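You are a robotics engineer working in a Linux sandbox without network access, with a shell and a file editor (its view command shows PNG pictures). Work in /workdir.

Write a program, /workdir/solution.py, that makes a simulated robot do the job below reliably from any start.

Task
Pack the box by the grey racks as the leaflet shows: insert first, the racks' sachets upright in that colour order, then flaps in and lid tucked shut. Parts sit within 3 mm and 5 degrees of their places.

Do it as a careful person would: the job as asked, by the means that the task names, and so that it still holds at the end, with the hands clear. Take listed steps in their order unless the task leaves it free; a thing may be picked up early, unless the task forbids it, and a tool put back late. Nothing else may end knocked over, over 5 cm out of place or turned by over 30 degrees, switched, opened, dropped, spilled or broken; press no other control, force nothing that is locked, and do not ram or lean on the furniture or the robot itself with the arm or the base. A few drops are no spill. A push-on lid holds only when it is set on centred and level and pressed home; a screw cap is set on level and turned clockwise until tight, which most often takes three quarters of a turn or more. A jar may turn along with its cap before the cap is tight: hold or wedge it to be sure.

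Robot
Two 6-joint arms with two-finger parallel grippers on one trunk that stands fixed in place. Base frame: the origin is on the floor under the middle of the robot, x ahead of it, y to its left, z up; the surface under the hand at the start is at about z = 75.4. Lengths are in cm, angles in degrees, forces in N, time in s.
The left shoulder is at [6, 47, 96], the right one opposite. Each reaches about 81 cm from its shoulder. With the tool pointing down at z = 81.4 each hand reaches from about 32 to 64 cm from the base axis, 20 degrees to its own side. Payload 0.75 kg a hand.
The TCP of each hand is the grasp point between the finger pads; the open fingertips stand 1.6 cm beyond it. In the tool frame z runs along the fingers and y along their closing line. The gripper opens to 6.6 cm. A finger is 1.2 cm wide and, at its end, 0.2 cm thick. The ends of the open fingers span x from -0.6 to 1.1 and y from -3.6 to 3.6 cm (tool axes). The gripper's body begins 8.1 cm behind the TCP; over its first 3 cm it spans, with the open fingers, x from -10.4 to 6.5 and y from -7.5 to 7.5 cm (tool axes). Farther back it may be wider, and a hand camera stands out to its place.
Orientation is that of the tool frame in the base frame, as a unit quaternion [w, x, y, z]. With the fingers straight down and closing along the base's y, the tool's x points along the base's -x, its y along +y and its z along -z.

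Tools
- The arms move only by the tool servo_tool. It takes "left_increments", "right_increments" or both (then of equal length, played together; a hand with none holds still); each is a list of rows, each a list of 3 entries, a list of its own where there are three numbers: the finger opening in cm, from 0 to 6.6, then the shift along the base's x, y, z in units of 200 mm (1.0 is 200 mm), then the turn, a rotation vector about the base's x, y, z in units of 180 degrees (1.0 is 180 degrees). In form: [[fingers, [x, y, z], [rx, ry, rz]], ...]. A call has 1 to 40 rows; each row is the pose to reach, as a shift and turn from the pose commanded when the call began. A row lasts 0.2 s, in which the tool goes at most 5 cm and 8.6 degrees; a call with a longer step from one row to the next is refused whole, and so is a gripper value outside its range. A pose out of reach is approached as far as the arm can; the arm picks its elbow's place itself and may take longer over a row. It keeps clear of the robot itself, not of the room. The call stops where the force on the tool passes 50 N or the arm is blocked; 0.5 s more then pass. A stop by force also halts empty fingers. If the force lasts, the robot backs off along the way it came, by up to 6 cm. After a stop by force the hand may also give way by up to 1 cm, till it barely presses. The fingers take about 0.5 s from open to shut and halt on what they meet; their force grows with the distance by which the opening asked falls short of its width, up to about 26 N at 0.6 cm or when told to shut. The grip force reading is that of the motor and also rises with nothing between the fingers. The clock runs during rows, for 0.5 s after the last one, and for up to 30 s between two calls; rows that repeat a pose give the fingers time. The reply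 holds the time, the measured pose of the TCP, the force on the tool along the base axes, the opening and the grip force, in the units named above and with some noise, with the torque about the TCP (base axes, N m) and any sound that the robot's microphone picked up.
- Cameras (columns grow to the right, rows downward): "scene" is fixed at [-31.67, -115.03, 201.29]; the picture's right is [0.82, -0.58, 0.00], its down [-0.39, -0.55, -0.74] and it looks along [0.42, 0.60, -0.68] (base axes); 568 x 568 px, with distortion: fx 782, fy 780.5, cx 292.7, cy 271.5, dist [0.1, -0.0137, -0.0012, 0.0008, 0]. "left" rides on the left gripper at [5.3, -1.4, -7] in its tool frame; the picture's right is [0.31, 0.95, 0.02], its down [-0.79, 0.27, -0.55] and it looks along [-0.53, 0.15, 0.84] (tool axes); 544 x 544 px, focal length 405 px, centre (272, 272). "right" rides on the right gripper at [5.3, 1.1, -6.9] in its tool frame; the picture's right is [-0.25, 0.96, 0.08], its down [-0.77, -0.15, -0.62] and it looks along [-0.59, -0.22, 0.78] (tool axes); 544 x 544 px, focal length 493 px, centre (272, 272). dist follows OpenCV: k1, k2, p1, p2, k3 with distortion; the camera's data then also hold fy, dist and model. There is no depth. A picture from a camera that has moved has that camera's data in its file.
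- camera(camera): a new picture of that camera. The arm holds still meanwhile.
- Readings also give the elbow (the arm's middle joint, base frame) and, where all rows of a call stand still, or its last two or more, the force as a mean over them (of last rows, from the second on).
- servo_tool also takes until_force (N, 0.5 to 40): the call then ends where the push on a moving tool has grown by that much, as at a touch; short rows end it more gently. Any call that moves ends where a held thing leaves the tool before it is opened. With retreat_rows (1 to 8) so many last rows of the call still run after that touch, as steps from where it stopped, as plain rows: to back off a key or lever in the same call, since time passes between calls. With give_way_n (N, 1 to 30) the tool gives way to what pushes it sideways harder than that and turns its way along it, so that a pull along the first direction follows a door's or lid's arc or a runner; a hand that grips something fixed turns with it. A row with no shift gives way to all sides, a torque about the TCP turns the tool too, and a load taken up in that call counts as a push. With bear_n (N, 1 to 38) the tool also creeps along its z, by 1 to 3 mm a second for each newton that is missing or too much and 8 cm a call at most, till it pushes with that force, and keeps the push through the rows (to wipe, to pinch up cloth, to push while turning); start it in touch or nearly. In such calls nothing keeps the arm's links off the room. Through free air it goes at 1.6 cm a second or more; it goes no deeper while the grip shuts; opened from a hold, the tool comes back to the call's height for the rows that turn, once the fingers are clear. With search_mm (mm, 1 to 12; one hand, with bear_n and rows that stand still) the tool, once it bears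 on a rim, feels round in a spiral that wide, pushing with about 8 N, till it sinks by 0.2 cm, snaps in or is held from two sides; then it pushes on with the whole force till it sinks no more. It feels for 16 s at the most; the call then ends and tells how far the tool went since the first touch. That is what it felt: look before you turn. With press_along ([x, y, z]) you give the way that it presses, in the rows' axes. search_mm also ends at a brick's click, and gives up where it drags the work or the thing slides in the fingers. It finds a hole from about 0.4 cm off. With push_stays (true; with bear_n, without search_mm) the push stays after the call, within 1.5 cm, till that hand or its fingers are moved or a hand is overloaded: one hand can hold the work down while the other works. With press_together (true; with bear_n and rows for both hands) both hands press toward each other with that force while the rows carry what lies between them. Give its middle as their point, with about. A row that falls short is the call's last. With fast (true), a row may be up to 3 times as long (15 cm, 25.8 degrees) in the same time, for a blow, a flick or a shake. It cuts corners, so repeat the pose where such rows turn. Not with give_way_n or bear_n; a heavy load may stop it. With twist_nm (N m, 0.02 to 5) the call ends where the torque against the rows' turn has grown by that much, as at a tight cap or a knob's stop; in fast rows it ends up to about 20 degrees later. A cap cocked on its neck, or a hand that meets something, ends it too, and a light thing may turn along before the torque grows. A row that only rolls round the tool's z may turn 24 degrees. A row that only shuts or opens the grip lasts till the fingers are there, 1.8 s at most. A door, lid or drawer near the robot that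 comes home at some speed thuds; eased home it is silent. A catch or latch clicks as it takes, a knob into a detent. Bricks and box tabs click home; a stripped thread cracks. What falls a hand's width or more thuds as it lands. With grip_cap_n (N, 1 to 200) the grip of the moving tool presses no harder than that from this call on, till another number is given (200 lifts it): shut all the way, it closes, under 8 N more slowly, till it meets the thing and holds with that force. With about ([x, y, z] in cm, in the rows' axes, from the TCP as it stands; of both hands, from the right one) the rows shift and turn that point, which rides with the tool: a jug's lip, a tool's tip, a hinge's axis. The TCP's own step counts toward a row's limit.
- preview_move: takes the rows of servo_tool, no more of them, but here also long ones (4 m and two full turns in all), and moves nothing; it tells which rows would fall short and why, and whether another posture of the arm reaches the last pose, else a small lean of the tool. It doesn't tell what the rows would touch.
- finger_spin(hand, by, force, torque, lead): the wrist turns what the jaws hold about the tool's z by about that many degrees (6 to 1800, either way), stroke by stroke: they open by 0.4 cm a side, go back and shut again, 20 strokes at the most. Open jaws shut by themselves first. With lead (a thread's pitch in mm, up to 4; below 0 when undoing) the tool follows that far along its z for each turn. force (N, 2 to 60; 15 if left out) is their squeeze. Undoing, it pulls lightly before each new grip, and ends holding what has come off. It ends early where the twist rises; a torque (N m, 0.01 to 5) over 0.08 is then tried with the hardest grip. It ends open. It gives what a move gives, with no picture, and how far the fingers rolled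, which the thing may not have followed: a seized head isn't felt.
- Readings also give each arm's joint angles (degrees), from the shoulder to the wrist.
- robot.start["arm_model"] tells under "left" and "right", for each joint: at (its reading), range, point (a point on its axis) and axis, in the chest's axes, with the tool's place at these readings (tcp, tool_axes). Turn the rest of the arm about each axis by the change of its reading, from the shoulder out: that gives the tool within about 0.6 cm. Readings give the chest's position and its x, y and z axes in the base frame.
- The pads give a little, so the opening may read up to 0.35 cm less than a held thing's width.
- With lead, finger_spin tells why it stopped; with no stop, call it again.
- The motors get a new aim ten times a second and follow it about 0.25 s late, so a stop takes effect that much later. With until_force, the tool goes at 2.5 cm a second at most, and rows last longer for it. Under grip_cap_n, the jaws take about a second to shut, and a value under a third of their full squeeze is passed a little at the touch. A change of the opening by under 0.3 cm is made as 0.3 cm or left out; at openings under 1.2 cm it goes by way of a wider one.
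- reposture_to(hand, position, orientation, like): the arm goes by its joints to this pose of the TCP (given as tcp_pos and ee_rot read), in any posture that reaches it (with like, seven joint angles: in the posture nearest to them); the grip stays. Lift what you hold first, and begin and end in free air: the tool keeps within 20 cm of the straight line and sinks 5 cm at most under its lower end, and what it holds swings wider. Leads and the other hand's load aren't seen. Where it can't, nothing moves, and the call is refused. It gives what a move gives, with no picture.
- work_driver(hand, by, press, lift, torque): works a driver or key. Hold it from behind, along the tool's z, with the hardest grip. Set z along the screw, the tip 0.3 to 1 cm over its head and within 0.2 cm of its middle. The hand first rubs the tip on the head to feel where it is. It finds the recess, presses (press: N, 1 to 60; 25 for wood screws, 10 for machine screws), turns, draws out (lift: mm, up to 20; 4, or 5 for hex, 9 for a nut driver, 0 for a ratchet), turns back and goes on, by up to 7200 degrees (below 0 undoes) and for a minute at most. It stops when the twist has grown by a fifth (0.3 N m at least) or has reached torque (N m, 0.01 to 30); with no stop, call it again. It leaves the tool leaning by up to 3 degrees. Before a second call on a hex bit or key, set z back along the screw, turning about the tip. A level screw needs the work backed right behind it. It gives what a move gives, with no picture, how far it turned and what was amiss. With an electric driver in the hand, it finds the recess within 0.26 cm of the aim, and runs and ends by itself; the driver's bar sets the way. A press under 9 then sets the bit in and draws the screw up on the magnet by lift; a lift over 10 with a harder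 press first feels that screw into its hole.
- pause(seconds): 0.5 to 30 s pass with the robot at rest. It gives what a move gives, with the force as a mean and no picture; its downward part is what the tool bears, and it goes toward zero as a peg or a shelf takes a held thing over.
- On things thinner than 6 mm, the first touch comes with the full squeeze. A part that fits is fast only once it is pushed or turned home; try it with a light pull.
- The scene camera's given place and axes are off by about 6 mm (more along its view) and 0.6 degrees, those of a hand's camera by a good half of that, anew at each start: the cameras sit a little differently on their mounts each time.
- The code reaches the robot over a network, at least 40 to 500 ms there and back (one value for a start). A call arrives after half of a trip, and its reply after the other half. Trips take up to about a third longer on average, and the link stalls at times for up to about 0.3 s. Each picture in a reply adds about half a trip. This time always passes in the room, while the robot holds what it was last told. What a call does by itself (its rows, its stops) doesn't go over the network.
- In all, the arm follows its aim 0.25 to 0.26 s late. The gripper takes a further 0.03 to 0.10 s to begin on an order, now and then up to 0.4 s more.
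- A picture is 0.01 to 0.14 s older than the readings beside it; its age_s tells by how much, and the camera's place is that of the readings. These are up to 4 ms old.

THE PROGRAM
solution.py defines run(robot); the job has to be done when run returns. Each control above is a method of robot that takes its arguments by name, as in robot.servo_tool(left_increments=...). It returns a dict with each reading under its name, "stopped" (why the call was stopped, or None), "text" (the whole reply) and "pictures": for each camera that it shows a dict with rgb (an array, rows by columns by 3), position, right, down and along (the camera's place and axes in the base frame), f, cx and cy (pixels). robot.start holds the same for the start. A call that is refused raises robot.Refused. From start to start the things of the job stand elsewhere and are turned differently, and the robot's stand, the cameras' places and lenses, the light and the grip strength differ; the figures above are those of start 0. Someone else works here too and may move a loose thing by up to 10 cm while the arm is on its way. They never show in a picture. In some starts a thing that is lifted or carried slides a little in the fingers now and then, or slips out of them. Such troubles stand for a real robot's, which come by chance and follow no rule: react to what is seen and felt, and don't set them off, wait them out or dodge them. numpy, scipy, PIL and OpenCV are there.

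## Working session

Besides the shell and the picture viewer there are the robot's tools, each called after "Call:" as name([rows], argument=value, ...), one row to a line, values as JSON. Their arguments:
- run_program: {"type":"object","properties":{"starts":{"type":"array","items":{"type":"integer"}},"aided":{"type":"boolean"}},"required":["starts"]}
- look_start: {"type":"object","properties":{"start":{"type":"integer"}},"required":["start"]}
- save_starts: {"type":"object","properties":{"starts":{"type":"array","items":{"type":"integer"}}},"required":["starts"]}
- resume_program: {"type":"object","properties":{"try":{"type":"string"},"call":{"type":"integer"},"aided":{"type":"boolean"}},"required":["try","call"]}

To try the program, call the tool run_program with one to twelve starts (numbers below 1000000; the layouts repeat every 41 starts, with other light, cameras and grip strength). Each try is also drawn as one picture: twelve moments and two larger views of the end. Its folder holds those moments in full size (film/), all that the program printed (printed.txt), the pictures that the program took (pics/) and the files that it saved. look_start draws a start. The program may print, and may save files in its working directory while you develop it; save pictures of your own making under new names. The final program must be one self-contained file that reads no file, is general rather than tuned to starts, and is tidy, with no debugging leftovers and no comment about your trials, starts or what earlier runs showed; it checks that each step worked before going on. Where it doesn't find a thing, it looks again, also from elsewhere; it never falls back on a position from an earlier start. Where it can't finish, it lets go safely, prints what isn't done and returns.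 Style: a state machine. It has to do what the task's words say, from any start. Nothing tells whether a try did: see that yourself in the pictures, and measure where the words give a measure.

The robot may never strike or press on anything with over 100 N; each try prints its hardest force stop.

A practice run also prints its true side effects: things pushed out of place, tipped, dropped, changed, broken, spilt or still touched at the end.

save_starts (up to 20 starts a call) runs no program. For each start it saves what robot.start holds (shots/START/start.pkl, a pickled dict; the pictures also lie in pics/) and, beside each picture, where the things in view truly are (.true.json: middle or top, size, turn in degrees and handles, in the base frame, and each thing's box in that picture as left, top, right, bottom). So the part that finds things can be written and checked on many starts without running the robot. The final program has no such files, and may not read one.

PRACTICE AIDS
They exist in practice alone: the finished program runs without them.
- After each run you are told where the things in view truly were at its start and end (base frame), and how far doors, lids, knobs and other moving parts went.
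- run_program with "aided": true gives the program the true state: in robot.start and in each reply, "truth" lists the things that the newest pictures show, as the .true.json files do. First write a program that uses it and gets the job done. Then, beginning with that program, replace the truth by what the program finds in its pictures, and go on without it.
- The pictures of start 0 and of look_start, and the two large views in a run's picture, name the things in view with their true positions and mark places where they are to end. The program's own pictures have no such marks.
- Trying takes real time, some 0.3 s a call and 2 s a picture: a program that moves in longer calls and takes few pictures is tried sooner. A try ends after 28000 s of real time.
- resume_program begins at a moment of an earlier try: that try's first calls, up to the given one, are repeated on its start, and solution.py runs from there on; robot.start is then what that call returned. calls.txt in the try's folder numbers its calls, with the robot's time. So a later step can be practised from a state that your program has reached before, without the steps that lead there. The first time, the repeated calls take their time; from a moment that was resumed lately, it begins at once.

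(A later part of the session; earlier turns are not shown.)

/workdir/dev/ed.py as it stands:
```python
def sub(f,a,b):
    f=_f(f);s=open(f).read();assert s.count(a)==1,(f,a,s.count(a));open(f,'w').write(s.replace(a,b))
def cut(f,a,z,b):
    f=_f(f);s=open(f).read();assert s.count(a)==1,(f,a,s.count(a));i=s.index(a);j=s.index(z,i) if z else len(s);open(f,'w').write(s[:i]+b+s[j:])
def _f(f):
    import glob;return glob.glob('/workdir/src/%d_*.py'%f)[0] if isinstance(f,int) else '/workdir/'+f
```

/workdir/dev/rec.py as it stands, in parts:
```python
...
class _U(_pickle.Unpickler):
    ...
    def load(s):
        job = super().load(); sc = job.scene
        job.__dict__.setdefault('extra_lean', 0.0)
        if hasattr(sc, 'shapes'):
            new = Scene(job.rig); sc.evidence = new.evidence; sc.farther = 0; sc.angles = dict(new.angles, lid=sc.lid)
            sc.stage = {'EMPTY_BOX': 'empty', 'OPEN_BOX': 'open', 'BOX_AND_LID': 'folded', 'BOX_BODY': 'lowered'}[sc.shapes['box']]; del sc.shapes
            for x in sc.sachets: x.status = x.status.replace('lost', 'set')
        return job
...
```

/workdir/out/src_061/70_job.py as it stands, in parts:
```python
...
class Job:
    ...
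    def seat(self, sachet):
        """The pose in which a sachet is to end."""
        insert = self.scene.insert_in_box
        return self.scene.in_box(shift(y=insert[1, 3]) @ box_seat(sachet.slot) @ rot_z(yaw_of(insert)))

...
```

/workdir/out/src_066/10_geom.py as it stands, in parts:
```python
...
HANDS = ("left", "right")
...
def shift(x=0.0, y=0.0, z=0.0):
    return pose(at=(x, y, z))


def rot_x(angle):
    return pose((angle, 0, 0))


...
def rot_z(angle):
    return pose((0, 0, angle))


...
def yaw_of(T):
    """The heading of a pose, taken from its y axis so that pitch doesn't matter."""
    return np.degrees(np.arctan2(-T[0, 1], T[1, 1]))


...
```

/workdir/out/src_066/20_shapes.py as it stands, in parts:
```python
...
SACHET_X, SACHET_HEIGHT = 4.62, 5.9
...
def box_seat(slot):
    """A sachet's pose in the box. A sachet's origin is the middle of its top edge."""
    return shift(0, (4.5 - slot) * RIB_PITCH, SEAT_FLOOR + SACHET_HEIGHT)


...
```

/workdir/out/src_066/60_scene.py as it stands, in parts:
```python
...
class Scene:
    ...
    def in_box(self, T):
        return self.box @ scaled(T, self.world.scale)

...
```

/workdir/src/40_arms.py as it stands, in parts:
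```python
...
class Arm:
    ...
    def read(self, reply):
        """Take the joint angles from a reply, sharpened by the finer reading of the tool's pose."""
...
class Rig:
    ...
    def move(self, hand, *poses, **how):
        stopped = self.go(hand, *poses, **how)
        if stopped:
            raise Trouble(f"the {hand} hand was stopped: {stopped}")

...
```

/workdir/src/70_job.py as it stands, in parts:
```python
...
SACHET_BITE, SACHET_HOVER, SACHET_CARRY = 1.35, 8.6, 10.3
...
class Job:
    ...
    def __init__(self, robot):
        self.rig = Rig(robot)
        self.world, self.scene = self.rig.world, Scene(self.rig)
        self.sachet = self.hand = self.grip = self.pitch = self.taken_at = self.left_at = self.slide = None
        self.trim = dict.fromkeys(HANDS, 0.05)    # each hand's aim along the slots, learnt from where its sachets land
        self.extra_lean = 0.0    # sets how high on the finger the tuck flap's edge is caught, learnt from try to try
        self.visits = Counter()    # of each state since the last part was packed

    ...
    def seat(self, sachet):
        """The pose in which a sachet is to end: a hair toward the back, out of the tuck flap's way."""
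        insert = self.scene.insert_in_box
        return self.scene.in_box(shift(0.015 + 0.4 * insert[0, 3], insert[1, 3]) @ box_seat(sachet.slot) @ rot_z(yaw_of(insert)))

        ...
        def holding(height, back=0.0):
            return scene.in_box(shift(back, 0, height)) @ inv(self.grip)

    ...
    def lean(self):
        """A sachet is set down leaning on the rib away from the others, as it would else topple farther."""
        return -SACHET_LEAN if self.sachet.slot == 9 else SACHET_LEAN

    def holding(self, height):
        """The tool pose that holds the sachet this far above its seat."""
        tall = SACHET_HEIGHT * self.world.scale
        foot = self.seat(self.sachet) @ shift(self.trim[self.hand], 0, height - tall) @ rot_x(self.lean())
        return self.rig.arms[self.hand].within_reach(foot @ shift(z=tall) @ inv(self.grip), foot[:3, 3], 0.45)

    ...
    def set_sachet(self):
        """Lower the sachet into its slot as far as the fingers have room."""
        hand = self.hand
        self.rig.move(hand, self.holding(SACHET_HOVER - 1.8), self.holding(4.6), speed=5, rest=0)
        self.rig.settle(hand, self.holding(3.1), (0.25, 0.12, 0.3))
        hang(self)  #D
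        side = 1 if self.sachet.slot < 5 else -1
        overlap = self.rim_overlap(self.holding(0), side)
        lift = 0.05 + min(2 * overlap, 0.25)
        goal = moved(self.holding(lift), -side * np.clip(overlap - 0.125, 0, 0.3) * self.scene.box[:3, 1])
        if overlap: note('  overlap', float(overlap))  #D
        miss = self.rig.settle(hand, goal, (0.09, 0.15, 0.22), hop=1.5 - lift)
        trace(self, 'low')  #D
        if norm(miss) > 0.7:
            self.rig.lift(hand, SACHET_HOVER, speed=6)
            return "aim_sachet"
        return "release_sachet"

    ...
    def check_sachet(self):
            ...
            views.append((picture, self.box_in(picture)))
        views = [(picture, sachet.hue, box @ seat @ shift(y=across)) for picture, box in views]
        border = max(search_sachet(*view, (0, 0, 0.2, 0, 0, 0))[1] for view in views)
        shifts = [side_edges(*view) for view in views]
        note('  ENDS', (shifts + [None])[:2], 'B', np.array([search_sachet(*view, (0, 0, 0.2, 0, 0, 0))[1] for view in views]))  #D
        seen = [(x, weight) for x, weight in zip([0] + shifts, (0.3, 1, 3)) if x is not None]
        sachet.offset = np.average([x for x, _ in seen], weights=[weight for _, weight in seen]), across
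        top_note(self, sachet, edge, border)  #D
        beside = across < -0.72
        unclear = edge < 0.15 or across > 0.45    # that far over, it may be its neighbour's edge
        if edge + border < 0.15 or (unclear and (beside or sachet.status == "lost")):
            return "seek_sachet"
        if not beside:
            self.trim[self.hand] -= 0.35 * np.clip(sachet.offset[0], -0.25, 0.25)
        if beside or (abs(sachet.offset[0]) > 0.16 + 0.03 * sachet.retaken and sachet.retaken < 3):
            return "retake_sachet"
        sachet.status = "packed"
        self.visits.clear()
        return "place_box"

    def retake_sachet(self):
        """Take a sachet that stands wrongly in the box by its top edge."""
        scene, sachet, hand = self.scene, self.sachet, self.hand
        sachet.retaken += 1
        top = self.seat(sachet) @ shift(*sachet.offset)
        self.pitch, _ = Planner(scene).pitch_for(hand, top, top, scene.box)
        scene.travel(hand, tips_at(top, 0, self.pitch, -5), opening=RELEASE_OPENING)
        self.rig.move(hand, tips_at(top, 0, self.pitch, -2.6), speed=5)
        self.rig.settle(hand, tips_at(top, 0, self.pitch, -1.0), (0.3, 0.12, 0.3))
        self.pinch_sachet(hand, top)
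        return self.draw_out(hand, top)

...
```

```bash
cd /workdir && cat > /tmp/t.py <<'E'
import pickle,numpy as np
np.set_printoptions(precision=2,suppress=True,linewidth=200)
L=pickle.load(open('runs/067_start247/log.pkl','rb'))
for cs in ((355,356,358,360,361,362),(382,384,386,387,388),(440,442,443)):
  B=None
  for c in cs:
    r=L[c][2]
    tr=r.get('truth') or []
    b=[t for t in tr if t['name']=='variety box'][0]
    if B is None: B=b
    a=np.radians(B['yaw']+90);R=np.array([[np.cos(a),np.sin(a),0],[-np.sin(a),np.cos(a),0],[0,0,1]])
    s=[t for t in tr if t['name']=='grape sachet' and abs(t['centre'][1])<10][0]
    loc=lambda p:(np.array(p)-B['centre'])@R.T
    print(c,loc(r['right_tcp_pos']),np.array(r['right_joint angles']),b['centre'],b['yaw'],loc(s['centre']),loc(s['corners']).ravel())
E
python3 /tmp/t.py; grep -n "BOX_X\|SACHET_WIDTH\|SACHET_HEIGHT" src/20_shapes.py | head
```

```text
355 [ 0.22 -5.49 12.8 ] [ 53.3  35.1   0.   68.6 -16.6  64.8  52.3] [42.7, -0.2, 78.4] -86.0 [ 0.36 -4.84  9.7 ] [-4.25 -4.82 11.4  -4.27 -5.11  6.7   5.06 -5.07  6.7   4.97 -4.86 11.5 ]
356 [ 0.04 -5.17 11.75] [ 53.4  35.7   0.   69.5 -15.9  63.   52.5] [42.7, -0.2, 78.4] -86.0 [ 0.18 -4.52  8.6 ] [-4.52 -4.5  10.4  -4.54 -4.69  5.7   4.79 -4.65 11.6   4.8  -4.45 10.4 ]
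358 [ 0.01 -5.17 11.67] [ 53.4  35.7   0.   69.7 -15.9  62.9  52.5] [42.7, -0.2, 78.4] -86.0 [ 0.09 -4.52  8.6 ] [-4.52 -4.5  10.4  -4.55 -4.79  5.6   4.79 -4.65 11.5   4.8  -4.45 10.3 ]
360 [ 0.22 -5.4   8.18] [ 52.4  36.4   0.   75.7 -15.3  53.6  53.6] [43.1, -0.2, 78.4] -84.0 [ 0.48 -4.54  5.3 ] [-4.45 -4.8   7.8  -4.45 -4.9   7.8   5.6  -4.5   3.4   5.61 -4.4   3.4 ]
361 [ 0.08 -5.38  6.31] [ 52.4  37.9   0.   76.7 -15.5  51.4  53.9] [43.2, -0.2, 78.4] -84.0 [ 0.18 -4.52  3.2 ] [-4.33 -4.61  0.2  -4.45 -4.9   6.1   4.87 -4.85  6.3   4.9  -4.45  0.4 ]
362 [-0.03 -5.4   3.23] [ 52.5  40.5   0.   78.2 -16.6  47.4  55.5] [43.1, -0.2, 78.4] -84.0 [ 0.08 -4.62  0.2 ] [-4.54 -4.69  1.9  -4.55 -4.89  3.1   4.77 -4.84  3.2   4.79 -4.55 -2.7 ]
382 [ 0.16 -5.4  11.73] [ 52.4  35.5   0.   69.8 -15.4  62.   51. ] [43.1, -0.3, 78.4] -85.0 [ 0.09 -4.73  8.7 ] [-4.52 -4.62 10.5  -4.54 -4.82  5.7   4.77 -5.14  5.8   4.8  -4.84 10.5 ]
384 [ 0.17 -5.41 11.71] [ 52.4  35.6   0.   69.8 -15.4  62.   51.1] [43.1, -0.3, 78.4] -85.0 [ 0.09 -4.73  8.7 ] [-4.52 -4.62 10.5  -4.54 -4.82  5.7   4.77 -5.14  5.8   4.79 -4.94 10.4 ]
386 [ 0.31 -5.52  7.97] [ 51.   35.8   0.   77.2 -13.1  50.3  47.9] [43.5, -0.3, 78.4] -83.0 [ 0.5  -4.66  5.2 ] [-4.46 -5.03  7.6  -4.46 -5.13  7.5   5.64 -4.41  3.4   5.65 -4.31  3.4 ]
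387 [ 0.29 -5.51  6.14] [ 51.   37.5   0.   77.8 -13.4  48.4  48.3] [43.6, -0.3, 78.4] -83.0 [ 0.3  -4.64  3.2 ] [-4.32 -4.64  0.1  -4.36 -5.04  6.1   4.9  -4.85  6.2   5.03 -4.46  0.3 ]
388 [ 0.2  -5.44  6.21] [ 51.1  37.3   0.   78.2 -13.5  48.1  48.6] [43.5, -0.3, 78.4] -83.0 [ 0.21 -4.54  3.3 ] [-4.41 -4.53  0.2  -4.46 -5.03  6.2   4.81 -4.74  6.3   4.94 -4.35  0.4 ]
440 [ 0.34 -5.55 11.68] [ 50.6  37.    0.   67.2 -13.3  62.4  44.6] [43.9, -0.4, 78.4] -81.0 [ 0.43 -4.93  8.6 ] [-4.19 -4.7  10.5  -4.23 -5.    5.7   5.02 -5.35  5.7   5.07 -5.06 10.4 ]
442 [ 0.35 -5.43  7.79] [49.1 36.9  0.  75.4 -9.7 49.6 41.1] [44.6, -0.4, 78.4] -79.0 [ 0.71 -4.47  5.1 ] [-4.32 -4.88  7.4  -4.23 -5.    7.4   5.89 -4.37  3.4   5.9  -4.28  3.4 ]
443 [ 0.41 -5.56  6.2 ] [ 49.2  38.5   0.   75.9 -10.5  48.2  42. ] [44.6, -0.4, 78.4] -78.0 [ 0.58 -4.65  3.2 ] [-3.99 -4.73  0.2  -4.15 -5.11  6.1   5.19 -4.97  6.3   5.35 -4.59  0.4 ]
6:BOX_X, BOX_Y, BOX_Z = 5.2, 6.98, 6.6
12:SACHET_X, SACHET_HEIGHT = 4.62, 5.9
78:BOX_WALLS = [np.multiply(wall, [BOX_X * side, BOX_Y * side, BOX_Z]) for side in (1, -1)
84:    return shift(0, (4.5 - slot) * RIB_PITCH, SEAT_FLOOR + SACHET_HEIGHT)
93:    x, y, z = BOX_X, BOX_Y, BOX_Z
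99:    sachet = [[-SACHET_X, 0, 0], [SACHET_X, 0, 0], [-SACHET_X, 0, -SACHET_HEIGHT]]
134:    return shift(0, (2 - slot) * RACK_PITCH, RACK_FLOOR + SACHET_HEIGHT)
168:SACHET_BODY = lattice([-SACHET_X, SACHET_X], [-0.4, 0.4], [0, -SACHET_HEIGHT])
```

```bash
cd /workdir && cat > /tmp/t.py <<'E'
import sys,glob,pickle,re,numpy as np
np.set_printoptions(precision=2,suppress=True,linewidth=200)
rows=[]
for pat in sys.argv[1:]:
  for d in sorted(glob.glob('/workdir/runs/'+pat+'*')):
    try: L=pickle.load(open(d+'/log.pkl','rb'))
    except Exception: continue
    N=open(d+'/notes.txt').read().split('\n')
    st=[(int(m.group(1)),m.group(2),m.group(3)) for l in N for m in [re.match(r'\[(\d+) \d+s\] == (\w+)(.*)',l)] if m]
    for (c,s,rest),(c2,_,_),(c3,_,_) in zip(st,st[1:],st[2:]):
        if s!='set_sachet': continue
        hand=rest.split()[1]
        try:
          B=[t for t in L[c][2]['truth'] if t['name']=='variety box'][0]
          a=np.radians(B['yaw']+90);R=np.array([[np.cos(a),np.sin(a),0],[-np.sin(a),np.cos(a),0],[0,0,1]])
          loc=lambda p:(np.array(p)-B['centre'])@R.T
          def sx(c):
            r=L[c][2];S=[loc(t['centre']) for t in r['truth'] if 'sachet' in t['name'] and 'corners' in t]
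            y=(4.5-int(rest.split()[0]))*1.268
            return min(S,key=lambda s:abs(s[1]-y)-0.5*min(s[2],3)+abs(s[0]))[0]
          rows.append((hand=='right',sx(c),sx(c+1),sx(c+2),sx(c2),sx(c3)))
        except Exception as e: pass
rows=np.array(rows);rows=rows[(np.abs(rows[:,1:])<1).all(1)]
for h in (0,1):
  k=rows[:,0]==h;print(h,k.sum(),rows[k,1:].mean(0),rows[k,1:].std(0),np.sort(rows[k,2])[[0,1,2,3,-8,-7,-6,-5,-4,-3,-2,-1]])
E
python3 /tmp/t.py 062 064 067; grep -h "TOP" runs/06[247]*/notes.txt | wc -l
```

```text
0 179 [0.11 0.01 0.06 0.05 0.05] [0.16 0.15 0.12 0.09 0.11] [-0.42 -0.4  -0.39 -0.38  0.23  0.24  0.24  0.25  0.25  0.29  0.36  0.4 ]
1 176 [0.14 0.03 0.03 0.06 0.05] [0.16 0.16 0.12 0.11 0.11] [-0.34 -0.3  -0.29 -0.24  0.25  0.28  0.32  0.48  0.5   0.56  0.66  0.71]
362
```

```bash
cd /workdir && grep -n "def top_edge" -A22 src/*.py | cut -d- -f3- | cut -c1-170; grep -n "def side_edges" -A26 src/*.py | cut -d- -f3- | cut -c1-170;  grep -n "def search_sachet" -A24 src/*.py | cut -d- -f3- | cut -c1-170; grep -H "TOP" runs/06[01247]*/notes.txt | python3 -c "
import sys,re
R=[]
for l in sys.stdin:
    m=re.search(r'runs/(\S+)/notes.txt:\[(\d+).*TOP (\d) \[(.*?)\] q \[(.*?)\] true \[(.*?)\]',l)
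    if not m: continue
    o,q,t=[list(map(float,m.group(i).split())) for i in (4,5,6)]
    R.append((q[-1],q[0],m.group(1),m.group(2),m.group(3),o,t))
print(len(R))
R=[r for r in R if r[2]>='061']
for r in sorted(R)[:22]: print(r)
"
```

```text
src/30_vision.py:289:def top_edge(picture, hue, T):
    """How far to the side of T a sachet's top edge lies, seen edge-on from above, and how clear it is."""
    image = cv2.GaussianBlur(picture.tint(hue), (0, 0), 0.05 * picture.focal / norm(T[:3, 3]))
    xs = np.linspace(-3.6, 4.2, 40)
    score = patch_score(picture, [(image, lattice(xs, [-0.06, 0.06], -0.2), 1), (image, lattice(xs, [-0.3, 0.3], -0.2), -0.7)])
    changes, scores = scan(score, T @ shift(y=-0.6), (0, 1.25, 0, 0, 0, 3), 0.02, 1)
    return changes[0][1] - 0.6, scores[0]


def side_edges(picture, hue, T):
    """How far along its length from T a sachet lies, by the upper part of its two ends; None if that isn't clear."""
    image, ends = picture.tone(hue, T), []
    full = np.percentile(picture.at(image, picture.project(apply(T, SACHET_BORDER))), 75)
    image = np.sqrt(np.clip(image / (full + 1e-3), 0, 1))
    for end in (1, -1):
        inner, outer = (lattice(end * (SACHET_X + side * np.array([0.05, 0.1, 0.15])), 0, np.linspace(-1, -0.1, 10))
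                        for side in (-1, 1))
        changes, scores = scan(patch_score(picture, [(image, inner, 1), (image, outer, -1)]), T, (0.56, 0, 0, 0, 0, 0), 0.02, 1)
        if scores[0] > 0.15:
            ends.append(changes[0][0])
    return np.mean(ends) if len(ends) == 2 and np.ptp(ends) < 0.4 else None


src/30_vision.py:298:def side_edges(picture, hue, T):
    """How far along its length from T a sachet lies, by the upper part of its two ends; None if that isn't clear."""
    image, ends = picture.tone(hue, T), []
    full = np.percentile(picture.at(image, picture.project(apply(T, SACHET_BORDER))), 75)
    image = np.sqrt(np.clip(image / (full + 1e-3), 0, 1))
    for end in (1, -1):
        inner, outer = (lattice(end * (SACHET_X + side * np.array([0.05, 0.1, 0.15])), 0, np.linspace(-1, -0.1, 10))
                        for side in (-1, 1))
        changes, scores = scan(patch_score(picture, [(image, inner, 1), (image, outer, -1)]), T, (0.56, 0, 0, 0, 0, 0), 0.02, 1)
        if scores[0] > 0.15:
            ends.append(changes[0][0])
    return np.mean(ends) if len(ends) == 2 and np.ptp(ends) < 0.4 else None


def hue_at(picture, points):
    """The mean hue of the coloured ones among these points (camera axes), and how coloured they are."""
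    uv = picture.project(points)
    hue, saturation, value = picture.at(picture.hsv, uv).T
    mean = np.mean(picture.shows(uv) * saturation ** 3 * np.minimum(value, 0.5) * np.exp(1j * np.radians(hue)))
    return np.degrees(np.angle(mean)), abs(mean)


def name_colours(hues, each):
    """Share the colours out among these hues, so many of each."""
    names = list(HUES) * each
    cost = np.square(wrap(np.array(hues)[:, None] - [HUES[name] for name in names]))
    return [names[i] for i in linear_sum_assignment(cost)[1]]
src/30_vision.py:263:def search_sachet(picture, hue, T, spans):
    """A sachet's pose near T and how clear it is, from the upper half of its coloured border."""
    sides = [(lattice(np.linspace(-4.4, 4.4, 23), 0, 0), (1, 0, 0), (0, 0, 1))]
    sides += [(lattice(end * SACHET_X, 0, -np.arange(0.3, 3.2, 0.3)), (0, 0, 1), (end, 0, 0)) for end in (1, -1)]
    tint, spans = picture.tint(hue), np.array(spans, float)
    for step, turn_step, margin in ((0.3, 4, 0.3), (0.08, 1, 0.14)):
        inner, outer = [], []
        for points, along, out in sides:
            across = unit(np.cross(along, points - inv(T)[:3, 3]))
            across *= np.sign(across @ out)[:, None]
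            inner.append(points - margin * np.array(out))
            outer.append(points + margin * (np.array(out) + across * (1 - across @ out)[:, None]))
        image = cv2.GaussianBlur(tint, (0, 0), 0.3 * margin * picture.focal / norm(T[:3, 3]))
        score = patch_score(picture, [(image, np.vstack(inner), 1), (image, np.vstack(outer), -0.8)])
        changes, scores = scan(score, T, spans, step, turn_step)
        T, spans = nudged(T, changes[0]), np.minimum(spans, [0.32] * 3 + [3] * 3)
    return T, scores[0]


def fit_sachet(picture, hue, expected, cov, start):
    """Fit a sachet's outline to those edges alone at which its colour ends."""
    toned = copy.copy(picture)
    toned.log = np.dstack([picture.tone(hue, start) * (-0.3 if inv(start)[1, 3] > 0 else 0.3)] * 3)
    return fit_shape(toned, SACHET, expected, cov, (12, 8, 5, 3, 2.5), start, darker=True)

613
(0.11, 0.21, '067_start247', '496', '9', [0.0, -0.08], [nan, nan, nan, nan])
(0.22, 0.14, '061_start225', '401', '9', [-0.14, 0.41], [-0.14, 0.06, 3.18, 8.18])
(0.25, 0.07, '061_start219', '386', '9', [-0.12, 0.65], [-0.19, 0.23, 3.25, 8.97])
(0.25, 0.13, '067_start256', '401', '9', [-0.04, 0.49], [-0.01, 0.13, 3.32, 7.78])
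(0.32, 0.13, '067_start299', '506', '8', [-0.04, -0.14], [0.02, -0.06, 3.31, nan])
(0.32, 0.15, '061_start217', '364', '8', [-0.08, -0.08], [-0.06, -0.15, 3.31, nan])
(0.32, 0.19, '067_start251', '354', '8', [-0.05, -0.08], [0.02, -0.05, 3.16, nan])
(0.32, 0.25, '064_start243', '396', '8', [-0.14, -0.22], [-0.05, -0.08, 3.39, -3.41])
(0.33, 0.28, '067_start255', '396', '8', [-0.13, -0.3], [-0.11, -0.16, 3.16, -5.09])
(0.34, 0.11, '067_start299', '538', '9', [0.06, 0.43], [0.23, 0.08, 3.31, 7.28])
(0.34, 0.15, '061_start217', '393', '9', [-0.07, 0.53], [0.01, 0.1, 3.31, 7.26])
(0.35, 0.24, '061_start228', '389', '9', [-0.06, 0.43], [-0.1, 0.14, 3.21, 7.99])
(0.36, 0.15, '067_start246', '398', '9', [-0.01, 0.51], [0.2, 0.15, 3.32, 6.23])
(0.37, 0.12, '064_start242', '383', '8', [-0.09, -0.18], [0.0, -0.07, 3.3, -3.91])
(0.37, 0.48, '067_start247', '341', '7', [-0.1, -0.3], [-0.03, -0.22, 3.32, -6.34])
(0.38, 0.11, '067_start254', '443', '9', [0.01, 0.59], [0.1, 0.18, 3.35, 7.59])
(0.38, 0.12, '061_start222', '362', '8', [0.15, -0.02], [0.13, -0.07, 3.32, nan])
(0.38, 0.17, '067_start254', '382', '8', [-0.0, -0.34], [0.1, -0.2, 3.35, -6.65])
(0.38, 0.18, '064_start261', '446', '8', [-0.19, 0.02], [-0.06, -0.02, 3.28, nan])
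(0.38, 0.27, '067_start246', '364', '8', [-0.05, -0.26], [0.08, -0.13, 3.32, -4.77])
(0.39, 0.13, '067_start247', '454', '8', [-0.31, 0.11], [-0.27, -0.06, 3.32, nan])
(0.39, 0.14, '067_start247', '371', '8', [-0.39, 0.03], [-0.38, -0.13, 3.32, nan])
```

```bash
cd /workdir && cp -r src out/src_070 && cat > /tmp/e.py <<'E'
exec(open('/workdir/dev/ed.py').read())
sub(70,'''        """The pose in which a sachet is to end: a hair toward the back, out of the tuck flap's way."""
        insert = self.scene.insert_in_box
        return self.scene.in_box(shift(0.015 + 0.4 * insert[0, 3], insert[1, 3]) @ box_seat(sachet.slot) @ rot_z(yaw_of(insert)))''',
'''        """The pose in which a sachet is to end."""
        insert = self.scene.insert_in_box
        return self.scene.in_box(shift(0.4 * insert[0, 3], insert[1, 3]) @ box_seat(sachet.slot) @ rot_z(yaw_of(insert)))''')
sub(70,'dict.fromkeys(HANDS, 0.05)','dict.fromkeys(HANDS, 0.03)')
sub(70,'''        """The tool pose that holds the sachet this far above its seat."""
        tall = SACHET_HEIGHT * self.world.scale
        foot = self.seat(self.sachet) @ shift(self.trim[self.hand], 0, height - tall) @ rot_x(self.lean())''',
'''        """The tool pose that holds the sachet this far above its seat. It passes the rim midway between the walls."""
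        tall = SACHET_HEIGHT * self.world.scale
        foot = self.seat(self.sachet) @ shift(self.trim[self.hand] * (height < 4), 0, height - tall) @ rot_x(self.lean())''')
sub(70,'''        self.rig.move(hand, self.holding(SACHET_HOVER - 1.8), self.holding(4.6), speed=5, rest=0)
''','''        for height in (SACHET_HOVER - 1.1, 4.6):
            self.rig.move(hand, self.holding(height), speed=4.5, rest=0)
''')
sub(70,'''        beside = across < -0.72
        unclear = edge < 0.15 or across > 0.45    # that far over, it may be its neighbour's edge
''','''        beside, faint = across < -0.72, border < 0.17
        unclear = faint or edge < 0.15 or across > 0.45    # that far over, it may be its neighbour's edge
''')
sub(70,'''        if edge + border < 0.15 or (unclear and (beside or sachet.status == "lost")):
            return "seek_sachet"
        if not beside:
            self.trim[self.hand] -= 0.35 * np.clip(sachet.offset[0], -0.25, 0.25)
        if beside or (abs(sachet.offset[0]) > 0.16 + 0.03 * sachet.retaken and sachet.retaken < 3):
            return "retake_sachet"
''','''        if edge + border < 0.15 or (beside and edge < 0.15) or (unclear and sachet.status == "lost"):
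            return "seek_sachet"
        along = sachet.offset[0]
        if not beside:
            self.trim[self.hand] = np.clip(self.trim[self.hand] - 0.35 * np.clip(along, -0.25, 0.25), -0.2, 0.25)
        if beside or (faint and not sachet.retaken) or (abs(along) > 0.16 + 0.03 * sachet.retaken and sachet.retaken < 3):
            return "retake_sachet"
''')
sub(70,'''        sachet.retaken += 1
        top = self.seat''','''        sachet.status, sachet.retaken = "lost", sachet.retaken + 1    # until the fingers find it
        top = self.seat''')
E
python3 /tmp/e.py; grep -E "==|TROUBLE|TOP|FAIL" runs/067_start299/notes.txt | awk -F'[][ ]' '$2>200' | cut -c1-150 | grep -vE "== (set_|release|place_box|take)" | head -90
```

```text
[201 332s] == aim_sachet 3 right
[219 358s] == check_sachet 3 right
[224 363s]   TOP 3 [-0.32 -0.16] q [0.68 0.46] true [-0.29 -0.03  3.31   nan] ins [ 0.18 -0.12]
[224 363s] == retake_sachet 3 right
[233 379s] == aim_sachet 3 right
[250 403s] == check_sachet 3 right
[255 407s]   TOP 3 [-0.31 -0.2 ] q [0.67 0.47] true [-0.21 -0.09  3.31 -4.62] ins [ 0.22 -0.13]
[255 407s] == retake_sachet 3 right
[262 420s] == aim_sachet 3 right
[279 444s] == check_sachet 3 right
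[284 449s]   TOP 3 [ 0.24 -0.16] q [0.68 0.47] true [ 0.35 -0.04  3.31 -3.86] ins [ 0.23 -0.13]
[284 449s] == retake_sachet 3 right
[293 464s] == aim_sachet 3 right
[309 487s] == check_sachet 3 right
[314 492s]   TOP 3 [ 0.11 -0.18] q [0.66 0.54] true [ 0.19 -0.14  3.31 -4.96] ins [ 0.23 -0.05]
[314 492s] == slide_box 3 right
[339 541s] == aim_sachet 4 left
[354 565s] == check_sachet 4 left
[359 571s]   TOP 4 [ 0.   -0.28] q [0.44 0.73] true [ 0.13 -0.11  3.31 -6.07] ins [ 0.14 -0.04]
[374 602s] == aim_sachet 5 right
[376 606s]   measure box left FAIL -> [43.79 10.98 14.9 ] z 75.40 k 0.967
[376 606s]   measure box left FAIL -> [43.79 10.98 14.9 ] z 75.40 k 0.967
[376 606s]   measure box left FAIL -> [43.79 10.98 14.9 ] z 75.40 k 0.967
[376 606s] TROUBLE the box has moved
[376 606s] == recover 5 right
[382 616s] == slide_box 5 right
[397 650s] == aim_sachet 5 right
[411 672s] == check_sachet 5 right
[416 678s]   TOP 5 [ 0.04 -0.18] q [0.42 0.57] true [ 0.12 -0.14  3.31   nan] ins [0.21 0.05]
[426 695s] == aim_sachet 6 right
[440 715s] == check_sachet 6 right
[445 721s]   TOP 6 [ 0.08 -0.44] q [0.57 0.5 ] true [ 0.18 -0.17  3.31 -7.76] ins [0.24 0.04]
[455 737s] == aim_sachet 7 right
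[470 760s] == check_sachet 7 right
[475 766s]   TOP 7 [-0.01 -0.32] q [0.66 0.6 ] true [ 0.13 -0.18  3.31 -7.28] ins [0.25 0.04]
[486 787s] == aim_sachet 8 left
[501 811s] == check_sachet 8 left
[506 817s]   TOP 8 [-0.04 -0.14] q [0.13 0.32] true [ 0.02 -0.06  3.31   nan] ins [0.22 0.03]
[516 832s] == aim_sachet 9 left
[533 858s] == check_sachet 9 left
[538 865s]   TOP 9 [0.06 0.43] q [0.11 0.34] true [0.23 0.08 3.31 7.28] ins [0.22 0.03]
[538 865s] == check_flaps
[541 874s] == fold_flaps
[550 906s] == check_flaps
[554 913s] == lower_lid
[569 959s] == check_lid
[574 970s] == tuck_lid
[601 1016s] == check_lid
[604 1023s]   measure box right FAIL -> [42.8  10.72 15.56] z 75.48 k 0.966
[604 1023s] TROUBLE the box has moved
[604 1023s] == recover
[610 1036s] == check_lid
[615 1044s] == tuck_lid
[640 1086s] == check_lid
[645 1096s] == press_lid
[648 1104s] == check_lid
[653 1111s] == finish
[655 1117s] == done
```

```bash
cd /workdir && cat runs/067_start252/printed.txt; grep -B12 -A6 "TROUBLE" runs/067_start252/notes.txt | cut -c1-170 | head -50
```

```text
check_sachet: the box can't be seen
take_sachet: the purple sachet isn't where it was
The box is packed and shut.
[110 190s]   settle r 2 [0.12 0.05 0.04]
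[111 191s]   settle r 3 [ 0.02 -0.17 -0.14]
[111 191s]   TRACE low ctl [ 0.07 -0.67  0.16] roll -3 true [-0.2  -0.07  3.49   nan] prev [0 0] [41.4, -0.2, 79.4] -93.00 0
[111 191s] == release_sachet 0 right
[114 196s]   TRACE test ctl [ 0.18 -0.15  3.87] roll -2 true [-0.09 -0.17  3.39 -7.54] prev [0 0] [41.2, 0.1, 79.4] -94.00 0
[115 197s] == check_sachet 0 right
[117 199s]   HINGE left 130
[117 199s]   measure box right 0.82 181 [ 0.46 -0.02  0.21 -0.55 -1.2  -1.84] -> [40.26  0.1  -3.5 ] z 76.22 k 1.001
[117 199s]   ribs 0.69 342 [ 0.1  -0.28  0.01 -0.03 -0.    0.16]
[119 204s]   measure box right FAIL -> [40.26  0.1  -3.5 ] z 76.22 k 1.001
[119 204s]   measure box right FAIL -> [40.26  0.1  -3.5 ] z 76.22 k 1.001
[119 204s]   search box 0.53
[119 204s] TROUBLE the box can't be seen
[119 204s] == recover 0 right
[124 215s]   measure box left 0.83 376 [-0.96 -0.    0.34  0.16  0.1  -1.27] -> [39.39  0.14 -4.86] z 76.14 k 1.005
[125 219s] == place_box 0 right
[125 219s] == check_sachet 0 right
[127 222s]   measure box right 0.84 204 [ 0.82 -0.3   0.2  -0.74  0.08  0.91] -> [39.96 -0.01 -4.12] z 76.17 k 1.004
[127 222s]   ribs 0.76 202 [ 0.14 -0.28  0.02  0.01 -0.03 -0.08]
--
[364 611s]   rack left 0.77 [ 0.   0.6  0.  -0.  -0.   5. ]
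[364 611s]   sachet left 0 0.09 -105.59
[364 611s]   sachet left 1 0.53 -90.07
[364 611s]   sachet left 2 0.81 -88.44
[364 611s]   sachet left 3 0.37 -95.89
[364 611s]   sachet left 4 0.07 35.58
[366 614s]   rack left 0.74 [ 0.  -0.6  0.   0.   0.  -5. ]
[366 614s]   sachet left 0 0.05 -125.47
[366 614s]   sachet left 1 0.51 -90.07
[366 614s]   sachet left 2 0.61 -88.40
[366 614s]   sachet left 3 0.22 -127.15
[366 614s]   sachet left 4 0.00 146.82
[366 614s] TROUBLE the purple sachet isn't where it was
[366 614s] == recover 8 left
[371 623s]   measure box right 0.85 374 [-0.24 -0.16  0.26 -0.34  0.13  0.26] -> [40.53 -0.57 -3.52] z 76.03 k 1.015
[372 627s] == place_box 8 left
[372 627s] == take_sachet 8 left
[374 630s]   sight 0.25 [ 0.08  0.44  0.   -0.    0.   -1.  ]
[376 633s]   sight 0.14 [ 0.01 -0.14  0.   -0.    0.   -1.  ]
```

```bash
cd /workdir && grep -E "measure|TOP|==|CMP|insert" runs/067_start252/notes.txt | head -64 | cut -c1-150; grep -E "TOP|SACHETS" runs/067_start252/notes.txt | cut -c1-260 | tail -14
```

```text
[0 0s] == survey
[22 30s]   measure box right FAIL -> [49.51  1.55 15.45] z 75.20 k 1.000
[22 30s]   measure box right 0.78 219 [ 1.02 -0.06  1.07 -1.94 -4.24  0.27] -> [47.6   1.51 12.73] z 74.98 k 0.999
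[24 33s]   measure box right 0.80 421 [-0.12  0.73  0.5   0.96  0.95 -0.6 ] -> [47.38  1.14 12.76] z 76.37 k 0.962
[27 41s]   measure box left 0.75 400 [ 1.62  1.13  0.67  1.51 -1.83  2.71] -> [47.41  0.87 13.02] z 76.68 k 0.958
[29 44s]   measure box left 0.76 394 [ 1.    0.46  1.22 -3.02 -1.05  0.81] -> [46.69  2.06 15.36] z 76.66 k 0.973
[33 52s]   search insert 0.82
[35 55s]   search insert 0.82
[41 64s] == place_box
[41 64s] == slide_box
[44 75s]   measure box left 0.77 413 [ 0.1  -0.37  0.31  0.61 -0.83 -0.57] -> [46.99  1.78 14.96] z 76.67 k 0.980
[46 78s]   measure box left 0.82 155 [ 0.23  0.02  0.12  0.18  0.52 -0.13] -> [47.08  1.73 15.06] z 76.64 k 0.980
[55 96s]   measure box left 0.77 456 [-0.77 -0.06  0.23 -0.3  -0.74 -1.  ] -> [39.23 -0.02 -1.27] z 76.50 k 0.982
[56 100s] == take_insert
[58 103s]   search insert 0.81
[58 103s]   measure insert left 0.86 594 [ 0.86 -0.41  0.33  0.07  0.26 -0.19] -> [52.6  26.89 11.59] z 76.91 k 0.979
[60 106s]   measure insert left 0.89 532 [ 0.69  0.28 -0.36  0.08  0.06  0.84] -> [52.92 27.18 11.81] z 76.10 k 0.989
[65 116s] == set_insert
[67 120s]   measure box right FAIL -> [39.38 -0.09 -1.09] z 76.10 k 0.989
[67 120s]   measure box right 0.74 224 [-0.13  0.31  0.53  0.44  0.81  1.56] -> [39.48 -0.2  -0.43] z 76.18 k 0.989
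[70 126s]   measure box left 0.87 69 [ 0.07 -0.28 -0.1  -0.43  0.37 -0.32] -> [39.62 -0.27 -0.89] z 76.08 k 0.991
[71 126s]   measure box right 0.77 237 [-0.02 -0.15  0.09 -0.42  0.67 -0.03] -> [39.69 -0.29 -0.7 ] z 76.29 k 0.991
[71 126s]   CMP insert mine [-0.15  0.26 10.52] true-mine [-0.05 -0.16  0.27]
[73 127s]   measure box left 0.85 43 [ 0.01 -0.04 -0.01 -0.04  0.14 -0.11] -> [39.72 -0.3  -0.77] z 76.27 k 0.991
[74 127s]   measure box right 0.77 174 [-0.   -0.01  0.06  0.02  0.4  -0.04] -> [39.76 -0.3  -0.7 ] z 76.30 k 0.991
[74 127s]   CMP insert mine [-0.04  0.05  9.17] true-mine [-0.05 -0.25 -0.08]
[83 141s] == check_insert
[85 143s]   measure box left 0.77 283 [ 0.06 -0.07  0.18 -0.17 -0.24 -1.1 ] -> [39.79 -0.36 -1.75] z 76.24 k 0.992
[85 143s]   insert in box 0.84 [-0.3   0.03  0.31  0.14 -0.08 -0.01]
[85 143s]   CMP insert mine [-0.3   0.03  1.82] true-mine [ 0.3  -0.13 -0.22]
[85 143s] == place_box
[85 143s] == take_sachet 0 right
[96 166s] == aim_sachet 0 right
[98 169s]   measure box left 0.84 426 [ 0.11  0.59  0.06 -0.69  0.75  0.7 ] -> [40.01 -0.16 -1.89] z 76.26 k 0.997
[102 176s]   measure box left 0.83 287 [ 0.01  0.07  0.04 -0.44  0.32  0.23] -> [40.05 -0.13 -1.89] z 76.26 k 0.998
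[104 179s]   measure box left 0.84 248 [ 0.35  0.16  0.49 -1.   -0.02  0.08] -> [40.07  0.07 -1.8 ] z 76.20 k 1.002
[104 179s] == set_sachet 0 right
[111 191s] == release_sachet 0 right
[115 197s] == check_sachet 0 right
[117 199s]   measure box right 0.82 181 [ 0.46 -0.02  0.21 -0.55 -1.2  -1.84] -> [40.26  0.1  -3.5 ] z 76.22 k 1.001
[119 204s]   measure box right FAIL -> [40.26  0.1  -3.5 ] z 76.22 k 1.001
[119 204s]   measure box right FAIL -> [40.26  0.1  -3.5 ] z 76.22 k 1.001
[119 204s] == recover 0 right
[124 215s]   measure box left 0.83 376 [-0.96 -0.    0.34  0.16  0.1  -1.27] -> [39.39  0.14 -4.86] z 76.14 k 1.005
[125 219s] == place_box 0 right
[125 219s] == check_sachet 0 right
[127 222s]   measure box right 0.84 204 [ 0.82 -0.3   0.2  -0.74  0.08  0.91] -> [39.96 -0.01 -4.12] z 76.17 k 1.004
[129 227s]   measure box right FAIL -> [39.96 -0.01 -4.12] z 76.17 k 1.004
[129 227s]   measure box right FAIL -> [39.96 -0.01 -4.12] z 76.17 k 1.004
[129 227s]   measure box right FAIL -> [39.96 -0.01 -4.12] z 76.17 k 1.004
[129 227s]   measure box right 0.70 149 [-0.2   0.69  0.12  0.17 -0.02 -0.36] -> [39.59  0.5  -3.77] z 76.14 k 1.004
[130 227s]   measure box left 0.85 34 [ 0.05  0.01  0.02 -0.01 -0.01  0.06] -> [39.61  0.5  -3.75] z 76.14 k 1.004
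[130 227s]   TOP 0 [ 0.   -0.36] q [0.6 0.5] true [-0.09 -0.17  3.39 -7.54] ins [-0.15 -0.25]
[130 227s] == place_box 0 right
[130 227s] == take_sachet 1 right
[140 243s] == aim_sachet 1 right
[142 247s]   measure box left 0.84 426 [-0.02  0.17 -0.14 -0.15  0.65 -0.39] -> [39.73  0.52 -4.19] z 76.15 k 1.004
[146 254s]   measure box left 0.84 310 [ 0.02 -0.04  0.11 -0.28  0.34  0.01] -> [39.76  0.53 -4.25] z 76.16 k 1.004
[148 257s]   measure box left 0.85 230 [ 0.33 -0.1   0.35 -0.89 -0.19  0.2 ] -> [39.82  0.57 -4.16] z 76.11 k 1.005
[148 257s] == set_sachet 1 right
[153 266s] == release_sachet 1 right
[157 271s] == check_sachet 1 right
[159 274s]   measure box right 0.84 180 [ 0.37 -0.65  0.21 -0.46 -0.45  0.37] -> [39.98  0.25 -3.77] z 76.13 k 1.004
[161 278s]   measure box right FAIL -> [39.98  0.25 -3.77] z 76.13 k 1.004
[228 390s]   TOP 3 [ 0.08 -0.14] q [0.73 0.74] true [ 0.08 -0.15  3.39 -6.1 ] ins [-0.03 -0.29]
[258 438s]   TOP 4 [ 0.15 -0.34] q [0.5  0.66] true [ 0.17 -0.14  3.39 -6.56] ins [ 0.09 -0.13]
[288 484s]   TOP 5 [ 0.02 -0.3 ] q [0.58 0.73] true [-0.04 -0.15  3.39 -6.1 ] ins [-0.   -0.06]
[318 534s]   TOP 6 [-0.01 -0.22] q [0.47 0.6 ] true [-0.05 -0.15  3.39 -5.64] ins [-0.01 -0.15]
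[351 589s]   TOP 7 [ 0.11 -0.32] q [0.7  0.64] true [ 0.15 -0.24  3.39 -8.01] ins [ 0.02 -0.15]
[404 678s]   TOP 8 [ 0.17 -0.44] q [0.25 0.47] true [ 0.04 -0.24  3.39 -7.07] ins [ 0.06 -0.11]
[434 728s]   TOP 8 [ 0.05 -0.48] q [0.22 0.51] true [ 0.04 -0.25  3.39 -8.1 ] ins [ 0.1  -0.06]
[465 777s]   TOP 9 [-0.07  0.15] q [0.22 0.66] true [ 0.   -0.05  3.39   nan] ins [ 0.1  -0.06]
[468 786s]   SACHETS 0(-0.02 0.23 8) 1(-0.05 0.03 nan) 2(0.22 0.05 nan) 3(0.19 0.05 nan) 4(0.26 -0.05 -5) 5(0.13 -0.05 nan) 6(0.10 -0.05 -3) 7(0.27 -0.04 3) 8(0.03 0.05 nan) 9(0.00 -0.05 nan) ins [0.19 0.11 1.59]
[480 827s]   SACHETS 0(-0.02 0.23 8) 1(-0.15 0.12 5) 2(0.22 0.05 2) 3(0.19 0.05 nan) 4(0.26 -0.05 -5) 5(0.13 -0.05 nan) 6(0.10 -0.05 -2) 7(0.26 0.06 5) 8(0.03 0.05 nan) 9(0.00 -0.05 1) ins [0.19 0.11 1.59]
[501 885s]   SACHETS 0(-0.03 0.24 8) 1(-0.14 0.13 5) 2(0.16 0.05 2) 3(0.15 0.05 nan) 4(0.25 -0.04 -5) 5(0.03 0.05 nan) 6(0.03 0.05 nan) 7(0.21 0.16 5) 8(0.00 0.15 nan) 9(0.01 -0.05 2) ins [0.09 0.11 1.59]
[541 952s]   SACHETS 0(-0.14 0.24 8) 1(-0.22 0.13 7) 2(0.10 0.06 2) 3(0.02 0.05 nan) 4(0.15 -0.14 -6) 5(-0.06 0.05 nan) 6(-0.13 -0.06 nan) 7(0.06 0.15 7) 8(-0.22 0.13 nan) 9(-0.29 -0.08 2) ins [-0.01  0.1   1.59]
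[569 1008s]   SACHETS 0(-0.12 0.23 8) 1(-0.16 0.23 nan) 2(0.12 0.05 2) 3(0.09 0.05 nan) 4(0.16 -0.05 -6) 5(0.03 0.05 nan) 6(-0.01 0.05 nan) 7(0.16 0.16 8) 8(-0.07 0.15 nan) 9(-0.00 0.06 nan) ins [0.09 0.11 1.59]
[577 1023s]   SACHETS 0(-0.11 0.23 8) 1(-0.07 0.33 nan) 2(0.18 0.04 2) 3(0.13 0.05 nan) 4(0.18 -0.05 -6) 5(0.02 0.05 nan) 6(-0.03 0.05 nan) 7(0.11 0.16 8) 8(-0.15 0.15 nan) 9(0.20 0.07 nan) ins [0.1  0.   1.59]
```

```bash
cd /workdir && diff <(cat out/src_070/70_job.py) src/70_job.py | head -50; grep -c FAIL runs/06[0-7]*/notes.txt | tr '\n' ' ' | sed 's/runs\///g; s/\/notes.txt//g'; python3 dev/show.py 067_start252 3 500 117 119 124 127 129 161
```

```text
20c20
<         self.trim = dict.fromkeys(HANDS, 0.05)    # each hand's aim along the slots, learnt from where its sachets land
---
>         self.trim = dict.fromkeys(HANDS, 0.03)    # each hand's aim along the slots, learnt from where its sachets land
29c29
<         """The pose in which a sachet is to end: a hair toward the back, out of the tuck flap's way."""
---
>         """The pose in which a sachet is to end."""
31c31
<         return self.scene.in_box(shift(0.015 + 0.4 * insert[0, 3], insert[1, 3]) @ box_seat(sachet.slot) @ rot_z(yaw_of(insert)))
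---
>         return self.scene.in_box(shift(0.4 * insert[0, 3], insert[1, 3]) @ box_seat(sachet.slot) @ rot_z(yaw_of(insert)))
332c332
<         """The tool pose that holds the sachet this far above its seat."""
---
>         """The tool pose that holds the sachet this far above its seat. It passes the rim midway between the walls."""
334c334
<         foot = self.seat(self.sachet) @ shift(self.trim[self.hand], 0, height - tall) @ rot_x(self.lean())
---
>         foot = self.seat(self.sachet) @ shift(self.trim[self.hand] * (height < 4), 0, height - tall) @ rot_x(self.lean())
359c359,360
<         self.rig.move(hand, self.holding(SACHET_HOVER - 1.8), self.holding(4.6), speed=5, rest=0)
---
>         for height in (SACHET_HOVER - 1.1, 4.6):
>             self.rig.move(hand, self.holding(height), speed=4.5, rest=0)
432,434c433,435
<         beside = across < -0.72
<         unclear = edge < 0.15 or across > 0.45    # that far over, it may be its neighbour's edge
<         if edge + border < 0.15 or (unclear and (beside or sachet.status == "lost")):
---
>         beside, faint = across < -0.72, border < 0.17
>         unclear = faint or edge < 0.15 or across > 0.45    # that far over, it may be its neighbour's edge
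>         if edge + border < 0.15 or (beside and edge < 0.15) or (unclear and sachet.status == "lost"):
435a437
>         along = sachet.offset[0]
437,438c439,440
<             self.trim[self.hand] -= 0.35 * np.clip(sachet.offset[0], -0.25, 0.25)
<         if beside or (abs(sachet.offset[0]) > 0.16 + 0.03 * sachet.retaken and sachet.retaken < 3):
---
>             self.trim[self.hand] = np.clip(self.trim[self.hand] - 0.35 * np.clip(along, -0.25, 0.25), -0.2, 0.25)
>         if beside or (faint and not sachet.retaken) or (abs(along) > 0.16 + 0.03 * sachet.retaken and sachet.retaken < 3):
447c449
<         sachet.retaken += 1
---
>         sachet.status, sachet.retaken = "lost", sachet.retaken + 1    # until the fingers find it
060_start205:5 060_start206:2 060_start207:3 060_start208:2 060_start209:6 060_start210:7 060_start211:18 060_start212:6 060_start213:10 060_start214:2 060_start215:53 060_start216:0 061_start217:4 061_start218:4 061_start219:3 061_start220:0 061_start221:0 061_start222:2 061_start223:0 061_start224:0 061_start225:8 061_start226:2 061_start227:4 061_start228:1 062_start229:3 062_start230:0 062_start231:0 062_start232:2 062_start233:45 062_start234:2 062_start235:0 062_start236:0 062_start237:2 062_start238:1 062_start239:17 062_start240:1 063_start233:2 064_start233:0 064_start235:0 064_start237:0 064_start239:3 064_start241:5 064_start242:0 064_start243:0 064_start244:0 064_start250:0 064_start258:0 064_start259:2 064_start261:2 065_start242:0 066_start242:0 067_start246:4 067_start247:9 067_start248:0 067_start249:0 067_start251:2 067_start252:8 067_start253:2 067_start254:4 067_start255:4 067_start256:2 067_start291:0 067_start299:4 
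```

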